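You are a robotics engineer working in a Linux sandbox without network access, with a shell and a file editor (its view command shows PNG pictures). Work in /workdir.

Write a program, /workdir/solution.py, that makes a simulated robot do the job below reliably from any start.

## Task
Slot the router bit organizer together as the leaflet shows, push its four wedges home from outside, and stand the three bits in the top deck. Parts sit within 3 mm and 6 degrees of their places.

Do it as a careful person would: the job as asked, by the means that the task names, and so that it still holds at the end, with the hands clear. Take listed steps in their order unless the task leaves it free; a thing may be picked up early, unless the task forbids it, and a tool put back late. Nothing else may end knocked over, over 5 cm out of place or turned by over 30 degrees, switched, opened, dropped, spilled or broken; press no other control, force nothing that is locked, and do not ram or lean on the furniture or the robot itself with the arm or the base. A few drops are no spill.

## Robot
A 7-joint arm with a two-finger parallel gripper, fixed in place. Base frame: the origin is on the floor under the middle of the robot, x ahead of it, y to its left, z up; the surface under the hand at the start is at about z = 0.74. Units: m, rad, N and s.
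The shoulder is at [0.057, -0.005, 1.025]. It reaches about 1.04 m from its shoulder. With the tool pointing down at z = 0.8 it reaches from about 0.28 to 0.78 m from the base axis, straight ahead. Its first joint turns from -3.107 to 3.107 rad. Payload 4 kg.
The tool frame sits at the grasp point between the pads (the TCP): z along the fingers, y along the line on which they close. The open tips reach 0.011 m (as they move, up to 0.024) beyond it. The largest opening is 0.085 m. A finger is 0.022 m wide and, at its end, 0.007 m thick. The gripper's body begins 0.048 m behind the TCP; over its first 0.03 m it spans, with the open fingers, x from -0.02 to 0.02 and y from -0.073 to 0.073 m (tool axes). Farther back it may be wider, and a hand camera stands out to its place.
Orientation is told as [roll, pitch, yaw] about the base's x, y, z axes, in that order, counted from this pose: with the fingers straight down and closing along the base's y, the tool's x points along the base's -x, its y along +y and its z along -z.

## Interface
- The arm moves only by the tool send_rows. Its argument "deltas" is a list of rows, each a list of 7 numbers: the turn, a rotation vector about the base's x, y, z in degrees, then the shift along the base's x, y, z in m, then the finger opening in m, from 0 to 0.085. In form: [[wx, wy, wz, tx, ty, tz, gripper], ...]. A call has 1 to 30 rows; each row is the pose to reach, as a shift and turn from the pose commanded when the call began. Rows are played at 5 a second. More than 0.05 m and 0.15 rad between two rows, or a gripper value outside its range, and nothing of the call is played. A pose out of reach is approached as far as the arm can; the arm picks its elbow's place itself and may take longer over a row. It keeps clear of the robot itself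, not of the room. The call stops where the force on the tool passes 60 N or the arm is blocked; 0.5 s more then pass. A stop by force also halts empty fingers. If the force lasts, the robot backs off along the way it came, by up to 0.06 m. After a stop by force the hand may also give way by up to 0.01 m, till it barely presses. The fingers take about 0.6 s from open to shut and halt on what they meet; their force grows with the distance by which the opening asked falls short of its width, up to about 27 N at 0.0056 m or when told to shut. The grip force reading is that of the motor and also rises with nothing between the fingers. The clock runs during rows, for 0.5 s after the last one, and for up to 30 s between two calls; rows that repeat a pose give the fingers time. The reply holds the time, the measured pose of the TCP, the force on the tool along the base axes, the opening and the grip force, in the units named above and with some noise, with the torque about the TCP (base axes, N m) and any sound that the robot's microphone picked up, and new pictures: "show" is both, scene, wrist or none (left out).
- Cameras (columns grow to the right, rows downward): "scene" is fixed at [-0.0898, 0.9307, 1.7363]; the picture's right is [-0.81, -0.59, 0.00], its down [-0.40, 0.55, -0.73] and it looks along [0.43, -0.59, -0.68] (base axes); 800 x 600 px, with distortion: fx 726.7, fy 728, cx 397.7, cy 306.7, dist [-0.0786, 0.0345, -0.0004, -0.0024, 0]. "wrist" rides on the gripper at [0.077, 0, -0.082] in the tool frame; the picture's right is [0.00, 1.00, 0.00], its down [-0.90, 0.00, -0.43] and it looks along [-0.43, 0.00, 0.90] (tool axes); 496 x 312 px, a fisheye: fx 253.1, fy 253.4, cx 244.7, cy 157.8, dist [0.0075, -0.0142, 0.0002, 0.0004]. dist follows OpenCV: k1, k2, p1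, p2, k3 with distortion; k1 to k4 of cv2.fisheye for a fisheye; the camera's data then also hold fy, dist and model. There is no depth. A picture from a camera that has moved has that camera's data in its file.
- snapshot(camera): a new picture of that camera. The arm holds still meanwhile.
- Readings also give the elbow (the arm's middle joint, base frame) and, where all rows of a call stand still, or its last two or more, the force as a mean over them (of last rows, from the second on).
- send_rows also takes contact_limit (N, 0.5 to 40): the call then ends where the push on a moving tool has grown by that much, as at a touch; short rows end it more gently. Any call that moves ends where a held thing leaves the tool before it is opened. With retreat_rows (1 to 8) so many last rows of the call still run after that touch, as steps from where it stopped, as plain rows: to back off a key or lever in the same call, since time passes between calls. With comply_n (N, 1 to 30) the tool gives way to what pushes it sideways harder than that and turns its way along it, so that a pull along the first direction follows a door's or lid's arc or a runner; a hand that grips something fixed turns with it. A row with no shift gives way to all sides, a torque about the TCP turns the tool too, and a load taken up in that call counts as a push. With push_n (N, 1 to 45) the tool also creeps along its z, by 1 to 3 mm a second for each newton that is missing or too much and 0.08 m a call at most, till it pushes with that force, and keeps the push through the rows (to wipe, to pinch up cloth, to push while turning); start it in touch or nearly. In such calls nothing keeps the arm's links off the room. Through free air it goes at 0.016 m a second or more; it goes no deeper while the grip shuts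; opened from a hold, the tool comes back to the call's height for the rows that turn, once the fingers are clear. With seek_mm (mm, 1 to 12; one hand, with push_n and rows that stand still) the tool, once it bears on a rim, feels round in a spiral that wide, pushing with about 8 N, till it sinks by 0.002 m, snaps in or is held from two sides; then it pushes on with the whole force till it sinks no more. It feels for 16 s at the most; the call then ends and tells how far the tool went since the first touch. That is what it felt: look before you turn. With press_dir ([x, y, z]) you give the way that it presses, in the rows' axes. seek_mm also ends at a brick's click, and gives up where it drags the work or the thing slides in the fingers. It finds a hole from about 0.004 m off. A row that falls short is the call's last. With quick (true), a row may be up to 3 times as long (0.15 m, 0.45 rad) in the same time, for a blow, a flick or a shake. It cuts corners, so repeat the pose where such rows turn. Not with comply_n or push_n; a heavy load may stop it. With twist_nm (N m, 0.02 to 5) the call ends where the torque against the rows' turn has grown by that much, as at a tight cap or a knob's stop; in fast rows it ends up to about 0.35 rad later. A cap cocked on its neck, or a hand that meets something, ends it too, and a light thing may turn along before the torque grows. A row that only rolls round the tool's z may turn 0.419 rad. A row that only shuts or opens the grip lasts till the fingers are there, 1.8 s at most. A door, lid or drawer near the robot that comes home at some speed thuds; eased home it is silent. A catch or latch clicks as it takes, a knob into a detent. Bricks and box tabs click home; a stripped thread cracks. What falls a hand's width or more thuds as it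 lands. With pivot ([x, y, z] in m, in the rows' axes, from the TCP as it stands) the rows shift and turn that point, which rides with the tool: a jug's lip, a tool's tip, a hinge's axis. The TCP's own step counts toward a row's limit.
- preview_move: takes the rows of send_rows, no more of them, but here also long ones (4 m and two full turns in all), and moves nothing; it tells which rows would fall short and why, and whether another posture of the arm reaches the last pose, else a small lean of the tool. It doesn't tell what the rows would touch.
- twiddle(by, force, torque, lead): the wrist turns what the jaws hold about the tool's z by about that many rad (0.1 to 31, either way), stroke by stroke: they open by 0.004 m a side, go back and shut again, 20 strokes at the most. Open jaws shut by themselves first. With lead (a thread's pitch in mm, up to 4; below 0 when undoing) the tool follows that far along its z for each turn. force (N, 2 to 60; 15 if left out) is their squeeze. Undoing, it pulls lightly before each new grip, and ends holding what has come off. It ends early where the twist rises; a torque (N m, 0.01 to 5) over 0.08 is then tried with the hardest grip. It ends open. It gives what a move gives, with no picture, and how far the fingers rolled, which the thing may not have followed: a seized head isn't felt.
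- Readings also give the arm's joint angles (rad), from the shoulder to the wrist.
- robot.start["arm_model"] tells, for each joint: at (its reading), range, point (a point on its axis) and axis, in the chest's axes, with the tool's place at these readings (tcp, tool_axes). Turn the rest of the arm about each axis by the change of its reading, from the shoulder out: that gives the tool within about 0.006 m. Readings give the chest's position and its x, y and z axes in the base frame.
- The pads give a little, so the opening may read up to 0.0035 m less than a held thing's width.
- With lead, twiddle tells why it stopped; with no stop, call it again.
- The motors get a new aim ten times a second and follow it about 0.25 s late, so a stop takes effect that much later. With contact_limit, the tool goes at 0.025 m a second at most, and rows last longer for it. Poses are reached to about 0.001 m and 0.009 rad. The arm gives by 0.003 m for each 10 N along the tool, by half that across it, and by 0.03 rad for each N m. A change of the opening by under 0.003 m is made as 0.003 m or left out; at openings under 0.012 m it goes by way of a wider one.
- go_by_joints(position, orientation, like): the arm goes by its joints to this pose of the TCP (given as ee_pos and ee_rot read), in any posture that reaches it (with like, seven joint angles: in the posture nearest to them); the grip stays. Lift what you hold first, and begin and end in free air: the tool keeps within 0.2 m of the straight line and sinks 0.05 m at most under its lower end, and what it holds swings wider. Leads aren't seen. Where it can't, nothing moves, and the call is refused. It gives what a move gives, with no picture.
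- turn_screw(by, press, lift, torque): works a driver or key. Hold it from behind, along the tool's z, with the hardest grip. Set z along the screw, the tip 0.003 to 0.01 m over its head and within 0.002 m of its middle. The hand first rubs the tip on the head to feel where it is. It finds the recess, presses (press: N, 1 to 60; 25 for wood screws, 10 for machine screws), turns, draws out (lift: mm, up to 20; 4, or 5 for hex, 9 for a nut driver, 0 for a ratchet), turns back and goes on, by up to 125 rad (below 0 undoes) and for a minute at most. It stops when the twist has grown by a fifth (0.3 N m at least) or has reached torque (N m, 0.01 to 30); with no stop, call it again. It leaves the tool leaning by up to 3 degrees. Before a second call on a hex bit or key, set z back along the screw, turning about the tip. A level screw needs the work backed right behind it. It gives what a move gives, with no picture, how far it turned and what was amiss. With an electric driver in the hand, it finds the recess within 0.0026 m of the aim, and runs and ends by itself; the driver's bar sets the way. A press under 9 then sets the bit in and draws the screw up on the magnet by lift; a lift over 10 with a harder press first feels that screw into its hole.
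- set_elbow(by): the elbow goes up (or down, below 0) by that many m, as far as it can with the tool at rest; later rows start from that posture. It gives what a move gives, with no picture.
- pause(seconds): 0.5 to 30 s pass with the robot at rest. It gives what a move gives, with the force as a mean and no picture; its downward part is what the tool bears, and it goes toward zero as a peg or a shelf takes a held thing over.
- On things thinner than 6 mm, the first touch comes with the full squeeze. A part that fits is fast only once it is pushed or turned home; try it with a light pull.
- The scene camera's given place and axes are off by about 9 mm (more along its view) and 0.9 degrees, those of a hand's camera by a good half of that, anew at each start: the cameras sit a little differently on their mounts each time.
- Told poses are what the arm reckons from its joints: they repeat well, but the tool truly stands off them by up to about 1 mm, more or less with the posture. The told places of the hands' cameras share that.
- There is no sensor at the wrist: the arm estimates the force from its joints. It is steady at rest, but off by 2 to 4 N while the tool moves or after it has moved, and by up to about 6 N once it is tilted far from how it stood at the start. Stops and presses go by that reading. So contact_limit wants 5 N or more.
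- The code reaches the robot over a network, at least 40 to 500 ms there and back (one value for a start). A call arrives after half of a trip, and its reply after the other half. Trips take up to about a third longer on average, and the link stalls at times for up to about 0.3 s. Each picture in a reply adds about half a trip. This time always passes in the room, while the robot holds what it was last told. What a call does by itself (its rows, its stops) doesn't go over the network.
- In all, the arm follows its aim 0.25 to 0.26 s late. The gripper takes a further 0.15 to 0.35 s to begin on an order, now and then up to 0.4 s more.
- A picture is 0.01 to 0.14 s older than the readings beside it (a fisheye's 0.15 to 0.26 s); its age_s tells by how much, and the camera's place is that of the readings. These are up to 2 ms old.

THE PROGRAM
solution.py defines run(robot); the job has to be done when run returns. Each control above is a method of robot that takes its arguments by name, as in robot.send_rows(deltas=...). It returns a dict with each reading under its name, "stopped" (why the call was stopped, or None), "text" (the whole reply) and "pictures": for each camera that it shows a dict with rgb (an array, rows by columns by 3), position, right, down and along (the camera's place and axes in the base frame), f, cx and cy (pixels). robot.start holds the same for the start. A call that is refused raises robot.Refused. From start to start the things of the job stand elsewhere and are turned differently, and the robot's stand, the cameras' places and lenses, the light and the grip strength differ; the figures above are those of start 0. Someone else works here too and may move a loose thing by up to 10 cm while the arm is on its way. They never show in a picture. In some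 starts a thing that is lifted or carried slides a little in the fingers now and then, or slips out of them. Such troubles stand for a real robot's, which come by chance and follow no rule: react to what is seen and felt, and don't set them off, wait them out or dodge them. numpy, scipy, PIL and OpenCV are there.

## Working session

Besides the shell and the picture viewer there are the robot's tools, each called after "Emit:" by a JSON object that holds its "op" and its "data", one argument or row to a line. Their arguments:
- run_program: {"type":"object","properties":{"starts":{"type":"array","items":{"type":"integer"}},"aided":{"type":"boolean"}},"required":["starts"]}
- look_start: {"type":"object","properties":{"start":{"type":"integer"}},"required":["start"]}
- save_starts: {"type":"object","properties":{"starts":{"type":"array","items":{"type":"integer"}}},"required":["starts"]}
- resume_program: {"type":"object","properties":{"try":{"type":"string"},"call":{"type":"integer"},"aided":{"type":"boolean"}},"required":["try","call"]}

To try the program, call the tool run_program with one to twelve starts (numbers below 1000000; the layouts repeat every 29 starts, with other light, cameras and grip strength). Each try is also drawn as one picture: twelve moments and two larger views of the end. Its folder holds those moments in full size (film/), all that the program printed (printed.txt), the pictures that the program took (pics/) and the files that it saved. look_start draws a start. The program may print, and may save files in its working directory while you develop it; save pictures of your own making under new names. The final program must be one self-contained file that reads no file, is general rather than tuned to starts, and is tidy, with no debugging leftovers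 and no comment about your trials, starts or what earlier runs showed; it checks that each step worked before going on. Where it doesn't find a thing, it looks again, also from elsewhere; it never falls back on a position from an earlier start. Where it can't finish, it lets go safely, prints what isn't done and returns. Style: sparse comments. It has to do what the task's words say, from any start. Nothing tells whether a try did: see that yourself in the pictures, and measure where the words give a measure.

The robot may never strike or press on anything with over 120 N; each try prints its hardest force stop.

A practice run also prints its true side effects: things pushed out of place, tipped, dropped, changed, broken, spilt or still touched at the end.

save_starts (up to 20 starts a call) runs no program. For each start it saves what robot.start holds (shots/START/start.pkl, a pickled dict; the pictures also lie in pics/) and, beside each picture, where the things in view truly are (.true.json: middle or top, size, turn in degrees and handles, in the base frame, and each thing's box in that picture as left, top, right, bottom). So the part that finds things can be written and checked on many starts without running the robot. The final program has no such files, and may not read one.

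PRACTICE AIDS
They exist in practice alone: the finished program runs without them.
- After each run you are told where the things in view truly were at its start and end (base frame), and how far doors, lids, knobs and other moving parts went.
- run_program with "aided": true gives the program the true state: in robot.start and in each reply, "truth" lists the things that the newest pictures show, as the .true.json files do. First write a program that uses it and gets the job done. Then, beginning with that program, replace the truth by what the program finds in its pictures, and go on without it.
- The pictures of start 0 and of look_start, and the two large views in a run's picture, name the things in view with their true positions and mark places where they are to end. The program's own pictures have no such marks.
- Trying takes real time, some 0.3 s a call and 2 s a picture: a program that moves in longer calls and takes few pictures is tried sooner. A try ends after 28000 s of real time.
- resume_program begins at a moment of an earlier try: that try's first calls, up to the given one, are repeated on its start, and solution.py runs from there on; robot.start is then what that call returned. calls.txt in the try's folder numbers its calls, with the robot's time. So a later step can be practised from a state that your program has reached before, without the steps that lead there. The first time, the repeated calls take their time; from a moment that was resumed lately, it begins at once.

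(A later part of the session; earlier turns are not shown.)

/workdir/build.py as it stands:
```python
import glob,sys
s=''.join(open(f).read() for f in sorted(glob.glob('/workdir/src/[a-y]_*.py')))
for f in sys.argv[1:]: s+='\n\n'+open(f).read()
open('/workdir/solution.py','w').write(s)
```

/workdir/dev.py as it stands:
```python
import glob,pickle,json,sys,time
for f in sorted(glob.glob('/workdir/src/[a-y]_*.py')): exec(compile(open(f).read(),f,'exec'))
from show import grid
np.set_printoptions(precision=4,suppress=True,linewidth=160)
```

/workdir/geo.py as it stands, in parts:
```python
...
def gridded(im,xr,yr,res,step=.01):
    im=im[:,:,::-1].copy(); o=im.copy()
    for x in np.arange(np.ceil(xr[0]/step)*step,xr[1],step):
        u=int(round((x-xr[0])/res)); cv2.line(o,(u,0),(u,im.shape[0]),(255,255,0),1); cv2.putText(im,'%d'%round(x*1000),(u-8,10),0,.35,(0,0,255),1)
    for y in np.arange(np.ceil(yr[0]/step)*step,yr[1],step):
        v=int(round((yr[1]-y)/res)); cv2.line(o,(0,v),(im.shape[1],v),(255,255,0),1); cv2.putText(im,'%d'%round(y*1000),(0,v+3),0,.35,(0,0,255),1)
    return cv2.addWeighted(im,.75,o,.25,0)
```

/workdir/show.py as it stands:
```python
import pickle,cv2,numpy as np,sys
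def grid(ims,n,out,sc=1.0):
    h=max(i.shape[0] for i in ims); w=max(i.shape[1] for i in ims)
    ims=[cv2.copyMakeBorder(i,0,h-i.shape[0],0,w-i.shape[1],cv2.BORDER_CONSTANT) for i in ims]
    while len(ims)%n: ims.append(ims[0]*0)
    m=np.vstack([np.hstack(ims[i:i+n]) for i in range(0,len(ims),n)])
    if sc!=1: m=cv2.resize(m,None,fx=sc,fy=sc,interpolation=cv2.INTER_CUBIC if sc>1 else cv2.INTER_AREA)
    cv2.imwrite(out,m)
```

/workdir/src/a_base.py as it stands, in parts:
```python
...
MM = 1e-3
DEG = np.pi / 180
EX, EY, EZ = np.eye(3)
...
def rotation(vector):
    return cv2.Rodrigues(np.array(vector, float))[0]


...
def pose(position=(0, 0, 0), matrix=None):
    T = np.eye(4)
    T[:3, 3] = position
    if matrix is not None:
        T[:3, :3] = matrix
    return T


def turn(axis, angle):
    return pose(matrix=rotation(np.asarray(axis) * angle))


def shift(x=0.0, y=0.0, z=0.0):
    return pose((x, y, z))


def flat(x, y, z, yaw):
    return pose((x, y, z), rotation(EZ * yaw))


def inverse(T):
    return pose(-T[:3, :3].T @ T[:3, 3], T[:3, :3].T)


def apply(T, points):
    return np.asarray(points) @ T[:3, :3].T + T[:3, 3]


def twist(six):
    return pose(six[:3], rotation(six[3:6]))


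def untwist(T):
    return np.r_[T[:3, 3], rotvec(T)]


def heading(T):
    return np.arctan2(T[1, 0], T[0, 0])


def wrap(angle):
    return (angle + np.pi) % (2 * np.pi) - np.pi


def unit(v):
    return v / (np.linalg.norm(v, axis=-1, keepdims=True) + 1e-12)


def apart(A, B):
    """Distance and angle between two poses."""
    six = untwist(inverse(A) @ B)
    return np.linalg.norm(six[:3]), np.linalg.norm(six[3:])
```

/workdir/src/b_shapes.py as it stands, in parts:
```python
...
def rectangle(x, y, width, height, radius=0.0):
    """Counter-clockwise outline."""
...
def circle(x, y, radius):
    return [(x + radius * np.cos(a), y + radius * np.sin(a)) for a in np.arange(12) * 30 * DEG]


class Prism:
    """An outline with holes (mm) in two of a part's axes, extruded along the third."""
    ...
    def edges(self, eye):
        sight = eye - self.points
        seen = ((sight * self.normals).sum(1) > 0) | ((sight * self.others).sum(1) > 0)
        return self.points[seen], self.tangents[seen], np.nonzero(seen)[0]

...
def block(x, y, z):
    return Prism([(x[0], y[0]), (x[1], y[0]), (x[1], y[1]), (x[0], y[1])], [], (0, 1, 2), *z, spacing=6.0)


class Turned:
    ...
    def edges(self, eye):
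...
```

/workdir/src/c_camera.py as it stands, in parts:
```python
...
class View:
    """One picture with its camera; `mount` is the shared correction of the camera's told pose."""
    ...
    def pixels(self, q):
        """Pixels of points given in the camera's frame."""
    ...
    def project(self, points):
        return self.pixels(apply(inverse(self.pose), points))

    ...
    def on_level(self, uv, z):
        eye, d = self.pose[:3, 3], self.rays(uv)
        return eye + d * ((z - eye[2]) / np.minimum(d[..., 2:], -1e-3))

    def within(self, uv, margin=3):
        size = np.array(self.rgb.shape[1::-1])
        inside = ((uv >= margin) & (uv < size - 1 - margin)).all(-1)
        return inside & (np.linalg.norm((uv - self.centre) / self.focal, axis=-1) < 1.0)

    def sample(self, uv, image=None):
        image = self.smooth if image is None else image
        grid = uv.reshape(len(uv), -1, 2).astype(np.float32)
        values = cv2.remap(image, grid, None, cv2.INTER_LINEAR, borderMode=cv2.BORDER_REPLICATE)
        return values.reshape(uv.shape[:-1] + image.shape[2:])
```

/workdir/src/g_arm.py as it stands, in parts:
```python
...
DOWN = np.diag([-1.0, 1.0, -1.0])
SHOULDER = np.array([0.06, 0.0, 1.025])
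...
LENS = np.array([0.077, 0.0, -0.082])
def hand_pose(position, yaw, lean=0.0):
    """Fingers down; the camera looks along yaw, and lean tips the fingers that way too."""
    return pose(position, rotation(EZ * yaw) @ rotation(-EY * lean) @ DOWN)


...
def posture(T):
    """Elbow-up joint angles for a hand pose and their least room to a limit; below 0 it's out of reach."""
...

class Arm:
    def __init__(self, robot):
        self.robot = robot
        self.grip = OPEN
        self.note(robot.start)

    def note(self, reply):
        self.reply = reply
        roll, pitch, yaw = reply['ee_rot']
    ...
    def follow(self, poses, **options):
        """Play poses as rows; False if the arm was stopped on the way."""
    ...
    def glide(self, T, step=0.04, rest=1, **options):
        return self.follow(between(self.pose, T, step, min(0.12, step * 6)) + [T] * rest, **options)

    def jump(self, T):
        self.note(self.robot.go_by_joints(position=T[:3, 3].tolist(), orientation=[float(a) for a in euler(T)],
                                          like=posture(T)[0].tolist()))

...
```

```bash
cd /workdir/src; cat > d_fit.py <<'E'


# ---------------------------------------------------------------- fitting shapes to edges

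class Body:
    def __init__(self, kind, solids, T=None):
        self.kind, self.solids = kind, solids
        self.pose = np.eye(4) if T is None else T
        corners = np.vstack([s.corners for s in solids])
        self.low, self.high = corners.min(0), corners.max(0)

    @property
    def middle(self):
        return apply(self.pose, (self.low + self.high) / 2)

    @property
    def radius(self):
        return np.linalg.norm(self.high - self.low) / 2

    def at(self, T):
        return Body(self.kind, self.solids, T)

    def hides(self, points, eye):
        sight = unit(points - eye)
        near = np.linalg.norm(np.cross(sight, self.middle - eye), axis=1) < self.radius
        hit = np.zeros(len(points), bool)
        if near.any():
            back = inverse(self.pose)
            local, eye = apply(back, points[near]), apply(back, eye)
            hit[near] = np.any([s.hides(local, eye) for s in self.solids], 0)
        return hit


def unhidden(view, points, others):
    seen = view.within(view.project(points))
    eye = view.pose[:3, 3]
    for other in [*others, *view.covers]:
        if seen.any():
            seen[seen] = ~other.hides(points[seen], eye)
    return seen


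def outline(body, view, others=()):
    """The body's visible edge points (own frame), their pixels and the edges' normals in the picture."""
    eye = apply(inverse(body.pose), view.pose[:3, 3])
    points, tangents, _ = (np.concatenate(c) for c in zip(*[s.edges(eye) for s in body.solids]))
    seen = unhidden(view, apply(body.pose, points), [body] + [o for o in others if o is not body])
    points, tangents = points[seen], tangents[seen]
    uv = view.project(apply(body.pose, points))
    along = view.project(apply(body.pose, points + tangents * MM)) - uv
    length = np.linalg.norm(along, axis=1)
    keep = length > 0.3 * np.median(length) if len(length) else length > 0
    return points[keep], uv[keep], unit(along[keep])[:, ::-1] * [1, -1]


def room_between(uv, normals):
    """For each edge point, how far off the next parallel edge runs (px)."""
    _, near = cKDTree(uv).query(uv, min(14, len(uv)))
    offset = uv[near] - uv[:, None]
    across = np.abs((offset * normals[:, None]).sum(-1))
    parallel = np.abs((normals[near] * normals[:, None]).sum(-1)) > 0.9
    beside = (np.linalg.norm(offset, axis=-1) ** 2 - across ** 2 < 16) & (across > 0.4)
    return np.where(parallel & beside, across, 20).min(1)


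def edge_profiles(view, uv, normals, reach):
    """Strength of the picture's edges along each normal, and their step in brightness."""
    offsets = np.arange(-reach - 1, reach + 1.01, 0.5)
    line = uv[:, None] + offsets[None, :, None] * normals[:, None]
    side = normals[:, None, ::-1] * [1, -1]
    colour = sum(view.sample(line + side * s) for s in (-1, 0, 1)) / 3
    slope = colour[:, 2:] - colour[:, :-2]
    light = slope.mean(-1)
    strength = np.sqrt(light ** 2 + 3 * ((slope - light[..., None]) ** 2).sum(-1))
    return offsets[1:-1], strength, light


def find_edges(view, uv, normals, reach):
    offsets, strength, light = edge_profiles(view, uv, normals, reach)
    mid = strength[:, 1:-1]
    peak = (mid >= strength[:, :-2]) & (mid > strength[:, 2:]) & (mid > 2.0)
    score = np.where(peak, np.sqrt(mid) * np.exp(-0.5 * (offsets[1:-1] / (0.7 * reach)) ** 2), 0)
    k, rows = score.argmax(1) + 1, np.arange(len(uv))
    a, b, c = strength[rows, k - 1], strength[rows, k], strength[rows, k + 1]
    offset = offsets[k] + 0.25 * (a - c) / np.minimum(a - 2 * b + c, -1e-6)
    found = score.max(1) > 0
    return np.where(found, offset, 0), np.where(found, b, 0), light[rows, k]


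def pixel_slopes(view, q, normals):
    """Change of the pixel along its normal with the point q (camera frame)."""
    here = view.pixels(q)
    return np.stack([((view.pixels(q + e * 1e-5) - here) * normals).sum(1) / 1e-5 for e in np.eye(3)], 1)


class Fit:
    """Moves bodies, and on request the cameras' mount, until their edges lie on those in the views.

    `spreads` holds each body's prior standard deviations (own frame: shifts, then turns).
    """
    SHAKE = np.r_[[0.25 * MM] * 3, [0.03 * DEG] * 3, 0.4]

    def __init__(self, bodies, spreads, views, others=(), mount_weight=None, reaches=(5, 3, 2, 1.5), shake=1.0):
        self.bodies, self.views, self.others = bodies, views, [*bodies, *others]
        self.first = [b.pose.copy() for b in bodies]
        self.mount = views[0].mount
        self.first_mount = self.mount.copy()
        self.shaken = np.zeros((len(views), 7))
        self.calibrating = mount_weight is not None
        n = 6 * len(bodies)
        self.prior = np.diag(np.r_[np.ravel(spreads), np.full(6, 1e-7),
                                   np.tile(self.SHAKE * np.r_[[shake] * 6, 1], len(views))] ** -2.0)
        if self.calibrating:
            self.prior[n:n + 6, n:n + 6] = mount_weight
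        for reach in reaches:
            self._measure(reach)
            for k in range(3):
                self._step(max(0.5, reach / (2.0 + k)))
        self._judge()

    def _camera(self, j):
        return self.views[j].pose @ twist(self.shaken[j])

    def _measure(self, reach):
        self.marks = []
        for (i, body), (j, view) in itertools.product(enumerate(self.bodies), enumerate(self.views)):
            points, uv, normals = outline(body, view, self.others)
            if len(points) < 6:
                continue
            uv = view.pixels(apply(inverse(self._camera(j)) @ body.pose, points))
            offset, strength, light = find_edges(view, uv, normals, reach)
            room = room_between(uv, normals)
            noise = np.sqrt(0.3 ** 2 + (2.5 / (strength + 1e-3)) ** 2 + np.where(room < 4.5, room / 2.5, 0) ** 2)
            # Neighbouring points of one edge share their errors.
            noise = noise * max(1.0, (len(points) / 25) ** 0.35)
            self.marks.append((i, j, points, uv + offset[:, None] * normals, normals, noise, strength,
                               np.tanh(light / 30)))

    def _misses(self, mark):
        i, j, points, target, normals, _, _, glare = mark
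        seat = inverse(self._camera(j)) @ self.bodies[i].pose
        q = apply(seat, points)
        return ((self.views[j].pixels(q) - target) * normals).sum(1) - glare * self.shaken[j, 6], q, seat

    def _step(self, tolerance):
        n = 6 * len(self.bodies)
        state = np.r_[np.ravel([untwist(inverse(T) @ b.pose) for T, b in zip(self.first, self.bodies)]),
                      self.mount - self.first_mount, self.shaken.ravel()]
        H, g = self.prior.copy(), self.prior @ state
        for mark in self.marks:
            i, j, points, _, normals, noise, _, glare = mark
            miss, q, seat = self._misses(mark)
            slope = pixel_slopes(self.views[j], q, normals)
            own = slope @ seat[:3, :3]
            camera = -np.c_[slope, np.cross(q, slope)]
            J = np.c_[own, np.cross(points, own), camera, camera, -glare]
            weight = (1 + (miss / tolerance) ** 2) ** -2 / noise ** 2
            index = np.r_[6 * i:6 * i + 6, n:n + 6, n + 6 + 7 * j:n + 13 + 7 * j]
            H[np.ix_(index, index)] += J.T @ (J * weight[:, None])
            g[index] += J.T @ (miss * weight)
        scale = np.diag(H) ** -0.5
        self.covariance = np.linalg.inv(H * np.outer(scale, scale)) * np.outer(scale, scale)
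        change = -self.covariance @ g
        for i, body in enumerate(self.bodies):
            body.pose = body.pose @ twist(change[6 * i:6 * i + 6])
        if self.calibrating:
            self.mount += change[n:n + 6]
        self.shaken += change[n + 6:].reshape(-1, 7)

    def _judge(self):
        """Per body and view: how many edge points were in sight, and how many lie on a clear edge."""
        self.sighted = np.zeros((len(self.bodies), len(self.views)))
        self.matched = self.sighted.copy()
        for mark in self.marks:
            miss = self._misses(mark)[0]
            self.sighted[mark[:2]] = len(miss)
            self.matched[mark[:2]] = ((np.abs(miss) < 1.0) & (mark[6] > 3.5)).sum()
        self.support = self.matched.sum(1) / np.maximum(self.sighted.sum(1), 1)
        n = 6 * len(self.bodies)
        self.errors = np.sqrt(np.diag(self.covariance)[:n]).reshape(-1, 6)
        self.mount_weight = np.linalg.inv(self.covariance[n:n + 6, n:n + 6])
E
cd ..; cat >> dev.py <<'E'
def overlay(view,bodies,others=(),sc=2,crop=True,pad=14):
    im=cv2.resize(view.rgb[:,:,::-1],None,fx=sc,fy=sc,interpolation=cv2.INTER_CUBIC); al=[]
    for b in bodies:
        P,uv,n=outline(b,view,[*bodies,*others]); al.append(uv)
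        for u in uv: cv2.circle(im,tuple(np.round(((u+.5)*sc-.5)*16).astype(int)),10,(255,0,255),-1,cv2.LINE_AA,4)
    al=np.vstack(al)
    if crop and len(al):
        a=np.maximum(al.min(0)-pad,0)*sc; b=(al.max(0)+pad)*sc; im=im[int(a[1]):int(b[1]),int(a[0]):int(b[0])]
    return im[::-1,::-1].copy() if view.fisheye else im
def six(v): return np.round(np.r_[np.array(v[:3])*1e3,np.array(v[3:6])/DEG],2)
E
cat > m1.py <<'E'
from dev import *
from scipy.optimize import least_squares
L=pickle.load(open('runs/005_start0/log.pkl','rb'))
mount=np.load('cal0.npy')
V=[View(l[1],mount) for l in L]
for v,l in zip(V,L):
    v.hand=l[2]; w=l[3]*500
    v.covers=[Body('f',[block((-14,14),(w-3,w+30),(-50,16)),block((-14,14),(-w-30,-w+3),(-50,16))],l[2])]
def floor(d): return [Prism(rectangle(0,0,d['L'],d['W'],d['r']),[rectangle(x*d['x'],y*d['y']+d['o'],d['a'],d['b']) for x in(-1,1) for y in(-1,1)],(0,1,2),-d['t'],0)]
def deck(d): return [Prism(rectangle(0,0,d['L'],d['W'],d['r']),[rectangle(x*d['x'],d['o'],d['a'],d['b']) for x in(-1,1)]+[circle(x*d['h'],d['ho'],d['hr']) for x in(-1,0,1)],(0,1,2),0,d['t'])]
def rail(d):
    L,x,a,n,h=d['L']/2,d['x'],d['a']/2,d['n'],d['h']
    return [Prism([(-L,0),(-x-a,0),(-x-a,n),(-x+a,n),(-x+a,0),(x-a,0),(x-a,n),(x+a,n),(x+a,0),(L,0),(L,h),(-L,h)],[],(0,2,1),-d['t']/2,d['t']/2)]
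def cheek(d):
    globals().update({'_'+k:v for k,v in d.items()})
    o=[(_y0,0),(-32-_tw/2,0),(-32-_tw/2,-_th),(-32+_tw/2,-_th),(-32+_tw/2,0),(32-_tw/2,0),(32-_tw/2,-_th),(32+_tw/2,-_th),(32+_tw/2,0),(_y1,0),(_y1,_z2),(_p2+_pw/2,_z2),(_p2+_pw/2,_z2+_ph),(_p2-_pw/2,_z2+_ph),(_p2-_pw/2,_z2),(_ys,_z2),(_ys,_z1),(_p1+_pw/2,_z1),(_p1+_pw/2,_z1+_ph),(_p1-_pw/2,_z1+_ph),(_p1-_pw/2,_z1),(_n+_nw/2,_z1),(_n+_nw/2,_zn),(_n-_nw/2,_zn),(_n-_nw/2,_zt),(_y0,_zt)]
    return [Prism(o,[rectangle(p,z+(_h0+_h1)/2,_hw,_h1-_h0) for p,z in((_p1,_z1),(_p2,_z2))],(1,2,0),-_t/2,_t/2)]
def wedge(d): return [Prism([(-22,0),(22,0),(22,d['h']),(d['x'],d['h']),(d['x'],d['z1']),(-22,d['z0'])],[],(0,2,1),-d['w']/2,d['w']/2,spacing=2)]
M=dict(floor=(floor,dict(L=218,W=148,r=8,x=75,y=32,o=0,a=13,b=25,t=12),flat(.528,.263,.754,9*DEG),[0,1,2,3,4,12,13,14,15]),
 deck=(deck,dict(L=208,W=46,r=5,x=75,o=0,a=13,b=27,h=42,ho=0,hr=4.5,t=12),flat(.41,-.22,.74,-90*DEG),[17,18,19]),
 rail=(rail,dict(L=200,x=75,a=13,n=17.5,h=35,t=12),flat(.5,.547,.74,-32*DEG),[5,6]),
 cheek=(cheek,dict(y0=-65,y1=66,tw=24,th=11,z1=36,z2=71,p1=-24,p2=36,pw=26,ph=29,ys=6,n=-47.5,nw=13,zn=18,zt=36,h0=12,h1=21,hw=13,t=12),flat(.527,.263,.765,-90*DEG),[12,13,14,16]),
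 wedge=(wedge,dict(h=20,x=6,z0=5,z1=8,w=12),flat(.575,-.138,.74,117*DEG),[20,21,22,23]))
B={k:Body(k,m[0](m[1]),m[2]) for k,m in M.items()}
W=np.diag(np.r_[[5*MM]*3,[.6*DEG]*3]**-2.)
S=np.r_[5*MM,5*MM,.3*MM,.1*DEG,.1*DEG,3*DEG]
t=time.time();f=Fit([B['floor']],[S],[V[i] for i in M['floor'][3]],[B['cheek']],W,reaches=(8,5,3,2,1.5)); print(time.time()-t,six(mount),f.support,six(f.errors[0]),B['floor'].pose[:3,3],heading(B['floor'].pose)/DEG); print(np.array([np.r_[six(s),s[6]] for s in f.shaken]).round(2))
print(six(np.sqrt(np.diag(np.linalg.inv(f.mount_weight)))))
np.save('cal0b.npy',mount)
for k,(fn,d,T,idx) in M.items():
  b=B[k]
  for it in range(3):
    b.solids=fn(d)
    f=Fit([b],[np.r_[3*MM,3*MM,1*MM,.2*DEG,.2*DEG,2*DEG]],[V[i] for i in idx],[B['cheek']] if k=='floor' else [],reaches=(5,3,2))
    keys=list(d); P0=b.solids[0].points; tree=cKDTree(P0); D=[]
    for key in keys:
        e=dict(d); e[key]+=.001; P1=fn(e)[0].points
        if len(P1)!=len(P0): e[key]-=.002; D.append((P0-fn(e)[0].points)/.001)
        else: D.append((P1-P0)/.001)
    D=np.array(D); Js=[];rs=[]; nv=len(idx)
    for mk in f.marks:
        i,j,pts,_,nr,noise,_,gl=mk; miss,q,seat=f._misses(mk); sl=pixel_slopes(f.views[j],q,nr); own=sl@seat[:3,:3]
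        J=np.zeros((len(pts),len(keys)+6+7*nv)); J[:,:len(keys)]=np.einsum('knd,nd->nk',D[:,tree.query(pts)[1]],own)
        J[:,len(keys):len(keys)+6]=np.c_[own,np.cross(pts,own)]; o=len(keys)+6+7*j; J[:,o:o+7]=np.c_[-sl,-np.cross(q,sl),-gl]
        w=1/(1+(miss/.8)**2)/noise; Js.append(J*w[:,None]); rs.append(miss*w)
    J=np.vstack(Js);r=np.concatenate(rs); H=J.T@J+np.diag(np.r_[[1.]*len(keys),[2*MM]*3,[.2*DEG]*3,np.tile(Fit.SHAKE,nv)]**-2.)
    g=J.T@r; g[len(keys)+6:]+=f.shaken.ravel()/np.tile(Fit.SHAKE,nv)**2
    dx=-np.linalg.solve(H,g); sd=np.sqrt(np.diag(np.linalg.inv(H)))
    for key,x in zip(keys,dx): d[key]+=x
  print(k,f.support,b.pose[:3,3],f.shaken[:,6],' '.join('%s=%.2f(%.2f)'%(key,d[key],s) for key,s in zip(keys,sd)))
grid([overlay(V[12],[B['cheek']],sc=4),overlay(V[13],[B['cheek']],sc=4)],2,'v/a.jpg')
def rect(v,T,xr,yr,res):
    xs=np.arange(xr[0],xr[1],res); ys=np.arange(yr[1],yr[0],-res); P=apply(T,np.stack(np.broadcast_arrays(xs[None],ys[:,None],0.),-1)); uv=v.project(P).astype(np.float32)
    return cv2.remap(v.rgb,uv,None,cv2.INTER_CUBIC)
from geo import gridded
ims=[]
xr=(-.072,.072);yr=(-.016,.105)
ims.append(gridded(rect(V[12],B['cheek'].pose@pose((-.006,0,0),np.array([[0,0,1],[1,0,0],[0,1,0]])),xr,yr,.00016),xr,yr,.00016))
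xr=(-.016,.016);yr=(-.004,.056); row=[]
for i,c in((24,(.813,-.158,.74)),(25,(.423,-.024,.74))):
    d=unit((c-V[i].pose[:3,3])*[1,1,0]); row.append(gridded(rect(V[i],pose(c,np.array([np.cross(d,EZ),EZ,-d]).T),xr,yr,.00015),xr,yr,.00015,.005))
xr=(-.03,.03);yr=(-.005,.03)
w=gridded(rect(V[20],B['wedge'].pose@pose((0,.006,0),np.array([[1,0,0],[0,0,-1],[0,1,0]])),xr,yr,.0001),xr,yr,.0001,.005)
r=np.hstack(row); r=cv2.copyMakeBorder(r,0,0,0,w.shape[1]-r.shape[1],0)
ims.append(np.vstack([r,w]))
grid(ims,2,'v/b.jpg')
E
python3 m1.py
```

```text
0.1833782196044922 [ 3.45 -2.61 -5.19  0.04 -0.17  0.15] [0.922] [0.11 0.12 0.2  0.05 0.04 0.09] [0.5277 0.2633 0.7534] 8.969799287352448
[[ 0.07 -0.21  0.04  0.02  0.   -0.    0.51]
 [-0.02  0.05  0.14 -0.   -0.01  0.    0.43]
 [ 0.07 -0.35  0.03  0.02  0.    0.    0.47]
 [ 0.06 -0.19  0.03  0.01  0.    0.    0.51]
 [-0.13 -0.02 -0.22  0.01 -0.   -0.01  0.35]
 [-0.14 -0.07  0.02  0.   -0.01  0.    0.5 ]
 [-0.16  0.16  0.09 -0.02 -0.01  0.    0.41]
 [ 0.12  0.57 -0.08 -0.03  0.01  0.    0.3 ]
 [ 0.14  0.05 -0.05 -0.    0.01  0.    0.36]]
[0.25 0.22 0.19 0.05 0.07 0.08]
floor [0.9232] [0.5277 0.2632 0.7532] [0.297  0.2009 0.239  0.2102 0.0842 0.2879 0.1807 0.1158 0.1489] L=218.58(0.26) W=148.53(0.21) r=8.58(0.28) x=75.15(0.08) y=32.09(0.06) o=0.11(0.06) a=12.46(0.16) b=24.61(0.17) t=11.28(0.17)
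deck [0.9413] [ 0.41   -0.2192  0.741 ] [0.0089 0.0353 0.1376] L=208.20(0.55) W=46.26(0.19) r=5.12(0.38) x=74.99(0.19) o=0.08(0.09) a=12.37(0.23) b=26.61(0.26) h=42.03(0.15) ho=0.02(0.09) hr=4.38(0.11) t=10.72(0.34)
rail [0.9608] [0.4998 0.5474 0.7398] [0.6098 0.3944] L=200.01(0.71) x=75.14(0.29) a=13.29(0.28) n=17.65(0.26) h=34.99(0.22) t=11.63(0.15)
cheek [0.8026] [0.5265 0.2634 0.7644] [0.4732 0.4203 0.4659 0.3257] y0=-64.65(0.36) y1=66.59(0.36) tw=24.18(0.78) th=10.34(0.23) z1=35.80(0.16) z2=70.02(0.17) p1=-23.63(0.35) p2=35.59(0.36) pw=25.89(0.13) ph=28.51(0.12) ys=6.44(0.35) n=-48.05(0.35) nw=12.68(0.16) zn=17.72(0.24) zt=35.94(0.20) h0=11.31(0.14) h1=21.17(0.15) hw=12.82(0.18) t=12.65(0.16)
wedge [0.7488] [ 0.5751 -0.1382  0.74  ] [0.1792 0.1754 0.2416 0.3051] h=19.31(0.16) x=5.63(0.76) z0=5.27(0.19) z1=8.29(0.22) w=11.55(0.06)
```

View /workdir/v/b.jpg

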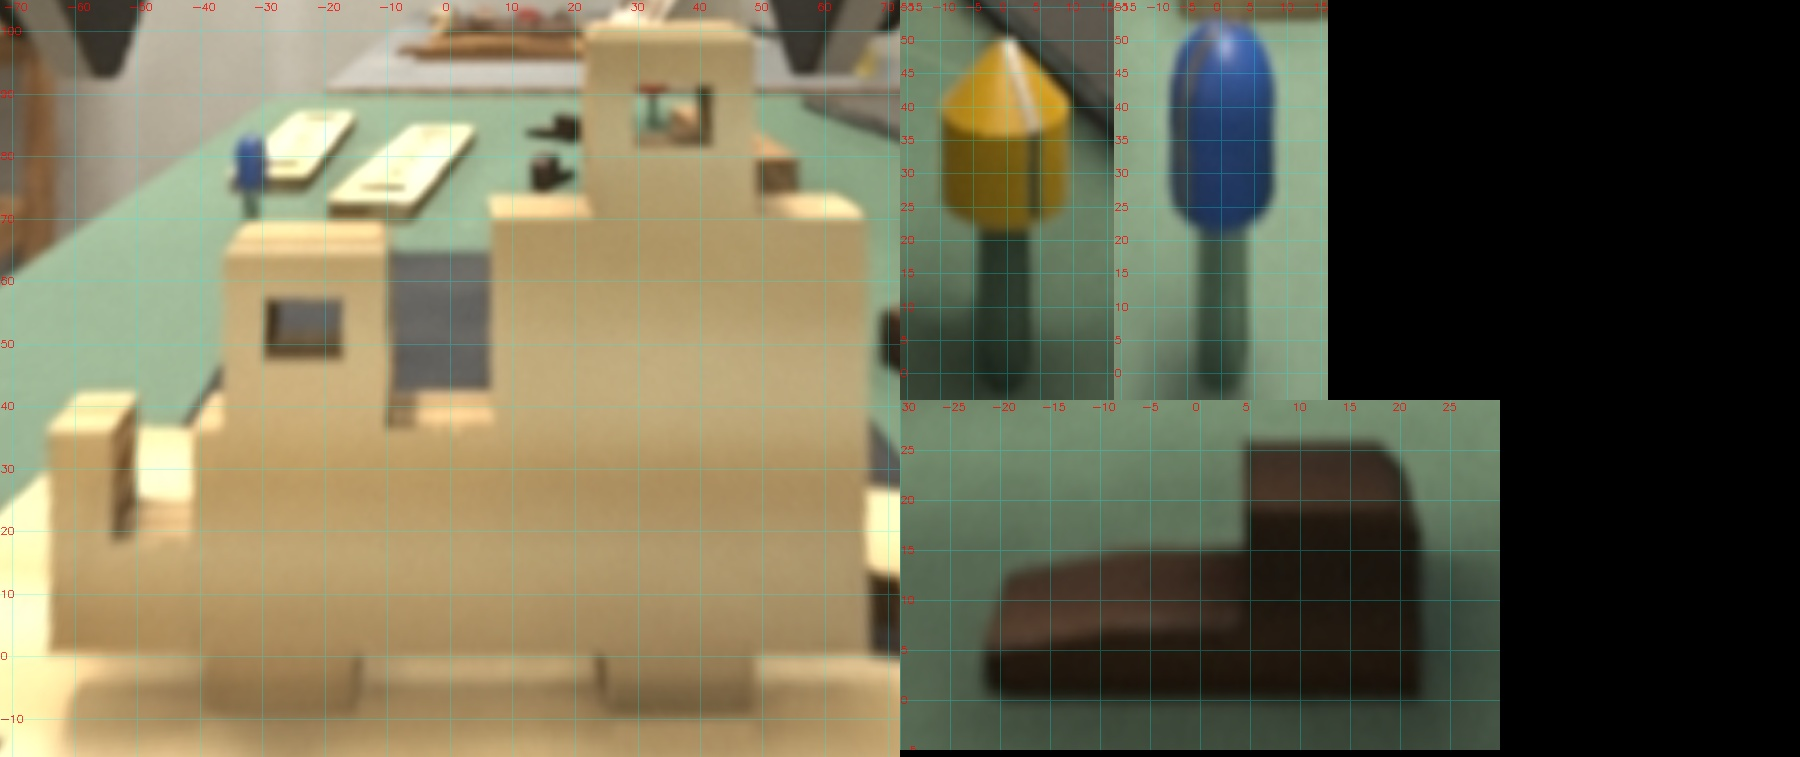

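```bash
cd /workdir; python3 - <<'E'
s=open('m1.py').read()
s=s.replace("dict(y0=-65,y1=66,tw=24,th=11,z1=36,z2=71,p1=-24,p2=36,pw=26,ph=29,ys=6,n=-47.5,nw=13,zn=18,zt=36,h0=12,h1=21,hw=13,t=12),flat(.527,.263,.765,-90*DEG)","dict(y0=-69.5,y1=61.5,tw=24,th=11,z1=36,z2=70,p1=-28.5,p2=31,pw=26,ph=29,ys=1.5,n=-53,nw=13,zn=18,zt=36,h0=12,h1=21,hw=13,t=12),flat(.5315,.263,.765,-90*DEG)")
s=s[:s.index("ims=[]\nxr=(-.072")]
s+='''
ims=[]
for i,sg in((12,-1),(13,-1),(16,1)):
  T=B['cheek'].pose@pose((sg*.006,0,0),np.array([[0,0,1],[1,0,0],[0,1,0]]))
  for xr,yr in(((-.05,-.014),(-.016,.004)),((.014,.05),(-.016,.004)),((-.047,-.011),(.044,.072)),((.013,.049),(.078,.106))):
    ims.append(gridded(rect(V[i],T,xr,yr,.0001),xr,yr,.0001,.004))
grid(ims,4,'v/b.jpg')
'''
open('m1.py','w').write(s)
E
python3 m1.py | tail -2
```

```text
cheek [0.8127] [0.5312 0.2634 0.7644] [0.4336 0.3955 0.3765 0.2948] y0=-69.31(0.22) y1=61.95(0.21) tw=24.07(0.37) th=10.28(0.21) z1=35.86(0.16) z2=70.02(0.17) p1=-28.27(0.20) p2=30.90(0.23) pw=25.88(0.13) ph=28.95(0.13) ys=1.78(0.20) n=-52.75(0.20) nw=12.73(0.15) zn=17.82(0.24) zt=35.94(0.20) h0=11.25(0.13) h1=21.12(0.14) hw=12.80(0.17) t=12.57(0.16)
wedge [0.7512] [ 0.5751 -0.1382  0.74  ] [0.1776 0.1754 0.2386 0.3225] h=19.32(0.16) x=5.60(0.76) z0=5.27(0.19) z1=8.30(0.22) w=11.55(0.06)
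```

View /workdir/v/b.jpg

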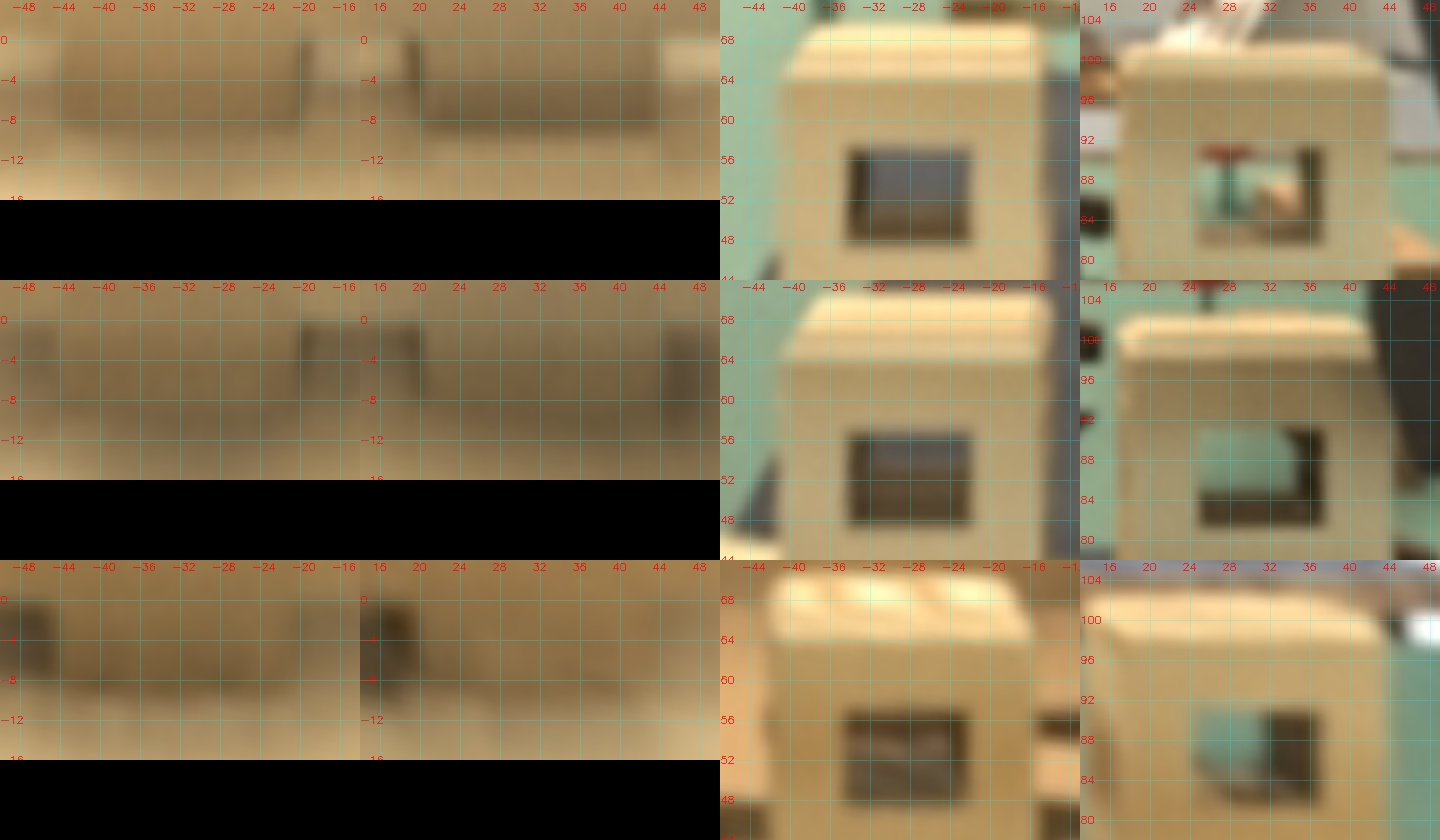

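```bash
cd /workdir; cat >> dev.py <<'E'
from geo import gridded
def rect(v,T,xr,yr,res,step=.01):
    xs=np.arange(xr[0],xr[1],res); ys=np.arange(yr[1],yr[0],-res); P=apply(T,np.stack(np.broadcast_arrays(xs[None],ys[:,None],0.),-1)); uv=v.project(P).astype(np.float32)
    im=cv2.remap(v.rgb,uv,None,cv2.INTER_CUBIC)
    return gridded(im,xr,yr,res,step) if step else im[:,:,::-1].copy()
E
python3 - <<'E'
from dev import *
mount=np.load('cal0b.npy')
L=pickle.load(open('runs/004_start0/log.pkl','rb'))
v=View(L[3][1]['pictures']['wrist'],mount)
a=np.arctan2(.265,.193)
T=flat(.831,.168,.8725,-86*DEG)@turn(EX,a)
im=rect(v,T,(.04,.18),(-.165,-.07),.00014,0)
L=pickle.load(open('runs/005_start0/log.pkl','rb'))
V=[View(l[1],mount) for l in L]
w=rect(V[21],flat(.5751,-.1382,.747,117*DEG),(-.028,.028),(-.012,.012),.0001,.004)
w2=rect(V[23],flat(.5751,-.1382,.74,117*DEG)@shift(y=-.006)@turn(EX,np.pi/2),(-.028,.028),(-.002,.024),.0001,.004)
r=rect(V[6],flat(.4998,.5474,.74,-32*DEG)@shift(y=-.006)@turn(EX,np.pi/2),(-.103,-.047),(-.004,.022),.0001,.004)
g=lambda x:(255*(x/255.)**.6).astype(np.uint8)
grid([im,np.vstack([g(w)[:,:560],g(w2)[:,:560],r[:,:560]])],2,'v/a.jpg',.8)
E
```

```text
(no output)
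```

View /workdir/v/a.jpg

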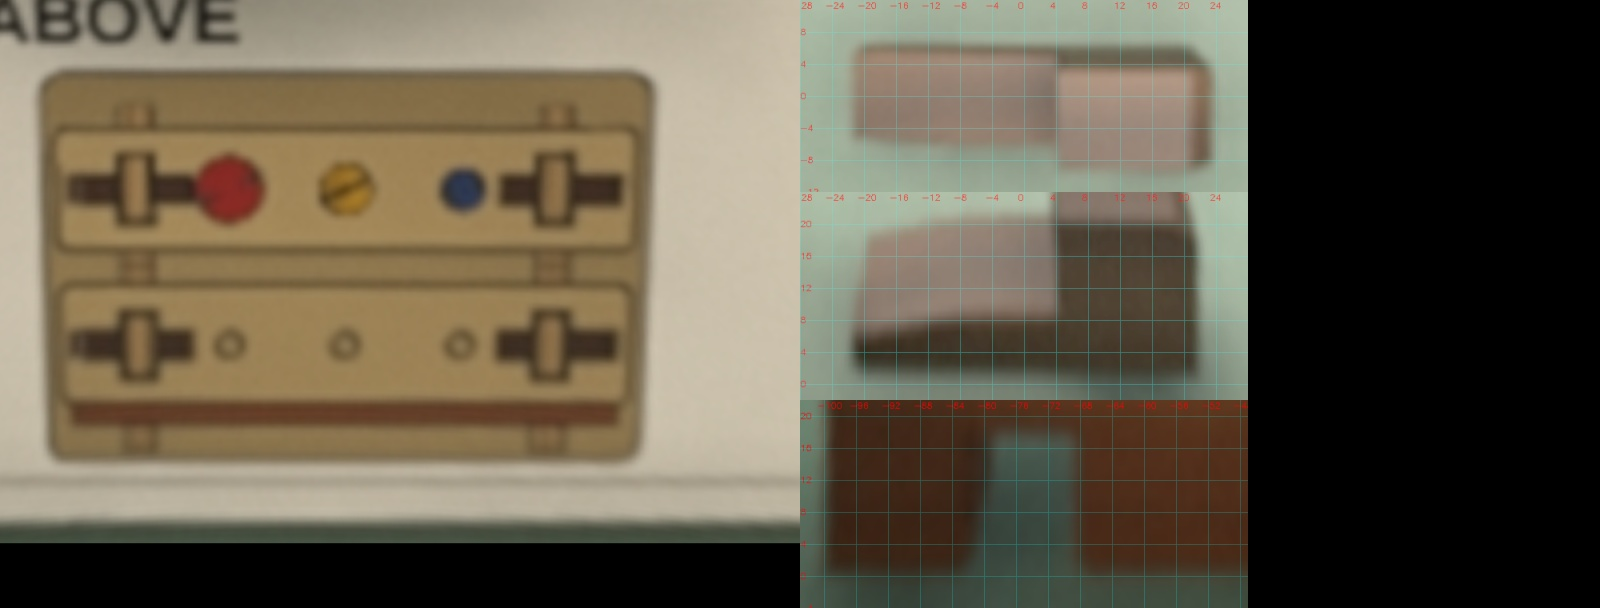

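```bash
cd /workdir/src; python3 - <<'E'
s=open('g_arm.py').read()
s=s.replace('''class Arm:''','''def polar(T, roll):
    """A hand pose as azimuth, radius, height, tilt (2) and spin, with the spin nearest to that wrist roll."""
    x, y = T[:2, 3] - SHOULDER[:2]
    azimuth = np.arctan2(y, x)
    R = rotation(-EZ * azimuth) @ T[:3, :3] @ DOWN
    tilt = unit(np.cross(EZ, R[:, 2])) * np.arccos(np.clip(R[2, 2], -1, 1))
    spin = roll + wrap(heading(rotation(-tilt) @ R) + np.pi - roll)
    return np.array([azimuth, np.hypot(x, y), T[2, 3], tilt[0], tilt[1], spin])


def unpolar(c):
    R = rotation(EZ * c[0]) @ rotation([c[3], c[4], 0]) @ rotation(EZ * (c[5] - np.pi)) @ DOWN
    return pose((SHOULDER[0] + c[1] * np.cos(c[0]), c[1] * np.sin(c[0]), c[2]), R)


def sweep(a, b):
    """Row poses from one polar pose to another."""
    marks = [unpolar(a + (b - a) * t) for t in np.linspace(0, 1, 9)]
    length, angle = np.max([apart(A, B) for A, B in zip(marks, marks[1:])], 0) * 8
    n = int(np.ceil(max(length / 0.045, angle / 0.135)))
    return [unpolar(a + (b - a) * k / n) for k in range(1, n + 1)]


class Arm:''')
open('g_arm.py','w').write(s)
E
cd ..; cat > ex3.py <<'E'
import pickle,time
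def run(robot):
    np.set_printoptions(precision=2,suppress=True,linewidth=150)
    a=Arm(robot); log=[]; t0=time.time()
    def say(tag,T=None):
        e='' if T is None else untwist(inverse(T)@a.pose)*[1e3,1e3,1e3,57,57,57]
        print(tag,a.reply['clock'],a.stopped,e,a.joints)
    def snap(tag,cam='wrist'):
        r=robot.snapshot(camera=cam); log.append((tag,r['pictures'][cam],a.pose.copy(),a.opening,r.get('truth')))
    v=View(robot.start['pictures']['scene'],np.zeros(6))
    log.append(('start',robot.start['pictures']['scene'],a.pose.copy(),a.opening,robot.start['truth']))
    c=v.smooth[::6,::6]; g=(c[...,1]>1.1*c[...,0])&(c[...,1]>1.05*c[...,2])
    P=v.on_level(np.argwhere(g)[:,::-1]*6.,.74)-SHOULDER
    P=P[np.hypot(P[:,0],P[:,1])<.85]; az=np.percentile(np.arctan2(P[:,1],P[:,0]),[1,99]); print(az/DEG)
    spin=np.sign(a.joints[6])*np.pi/2
    az=np.linspace(az[0]+.12,az[1]-.12,6)
    now=polar(a.pose,a.joints[6])
    if abs(now[0]-az[0])>abs(now[0]-az[-1]): az=az[::-1]
    for z in az:
        c=np.array([z,.48,1.04,np.sign(spin)*15*DEG,0,spin]); T=unpolar(c)
        a.follow(sweep(polar(a.pose,a.joints[6]),c)+[T]*2); say('sweep',T)
        if abs(a.joints[2])>.4: a.jump(T); say('jump',T)
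        snap('survey')
    snap('scene','scene')
    F=[t for t in robot.start['truth'] if t['name']=='organizer floor'][0]
    for sp,lean in ((spin,-15),(0,10),(-spin,-15)):
        az=np.arctan2(F['centre'][1],F['centre'][0]-.06)
        T=hand_pose((0,0,0),az+sp-np.pi,lean*DEG); b=19*DEG
        d=T[:3,:3]@[-np.sin(b),0,np.cos(b)]
        T[:3,3]=np.array(F['centre'])-.26*d-T[:3,:3]@LENS
        a.follow(sweep(polar(a.pose,a.joints[6]),polar(T,posture(T)[0][6]))+[T]*2); say('cal',T); snap('cal')
    for k in range(4):
        a.glide(T); say('fine',T)
    print('real',time.time()-t0)
    pickle.dump(log,open('log.pkl','wb'))
E
python3 build.py ex3.py; python3 -c "
from dev import *
for sp in (1.57,-1.57):
  T=unpolar(np.array([0,.48,1.04,np.sign(sp)*15*DEG,0,sp])); print(T,posture(T),polar(T,sp))
"
```

```text
[[ 0.0008  1.      0.      0.54  ]
 [ 0.9659 -0.0008  0.2588  0.    ]
 [ 0.2588 -0.0002 -0.9659  1.04  ]
 [ 0.      0.      0.      1.    ]] (array([-0.1654,  0.4407,  0.    ,  1.3438, -0.2617,  1.4069,  1.7848]), np.float64(0.633127000600084)) [0.     0.48   1.04   0.2618 0.     1.57  ]
[[ 0.0008 -1.      0.      0.54  ]
 [-0.9659 -0.0008 -0.2588  0.    ]
 [ 0.2588  0.0002 -0.9659  1.04  ]
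 [ 0.      0.      0.      1.    ]] (array([ 0.1654,  0.4407,  0.    ,  1.3438,  0.2617,  1.4069, -1.7848]), np.float64(0.633127000600084)) [ 0.      0.48    1.04   -0.2618  0.     -1.57  ]
```

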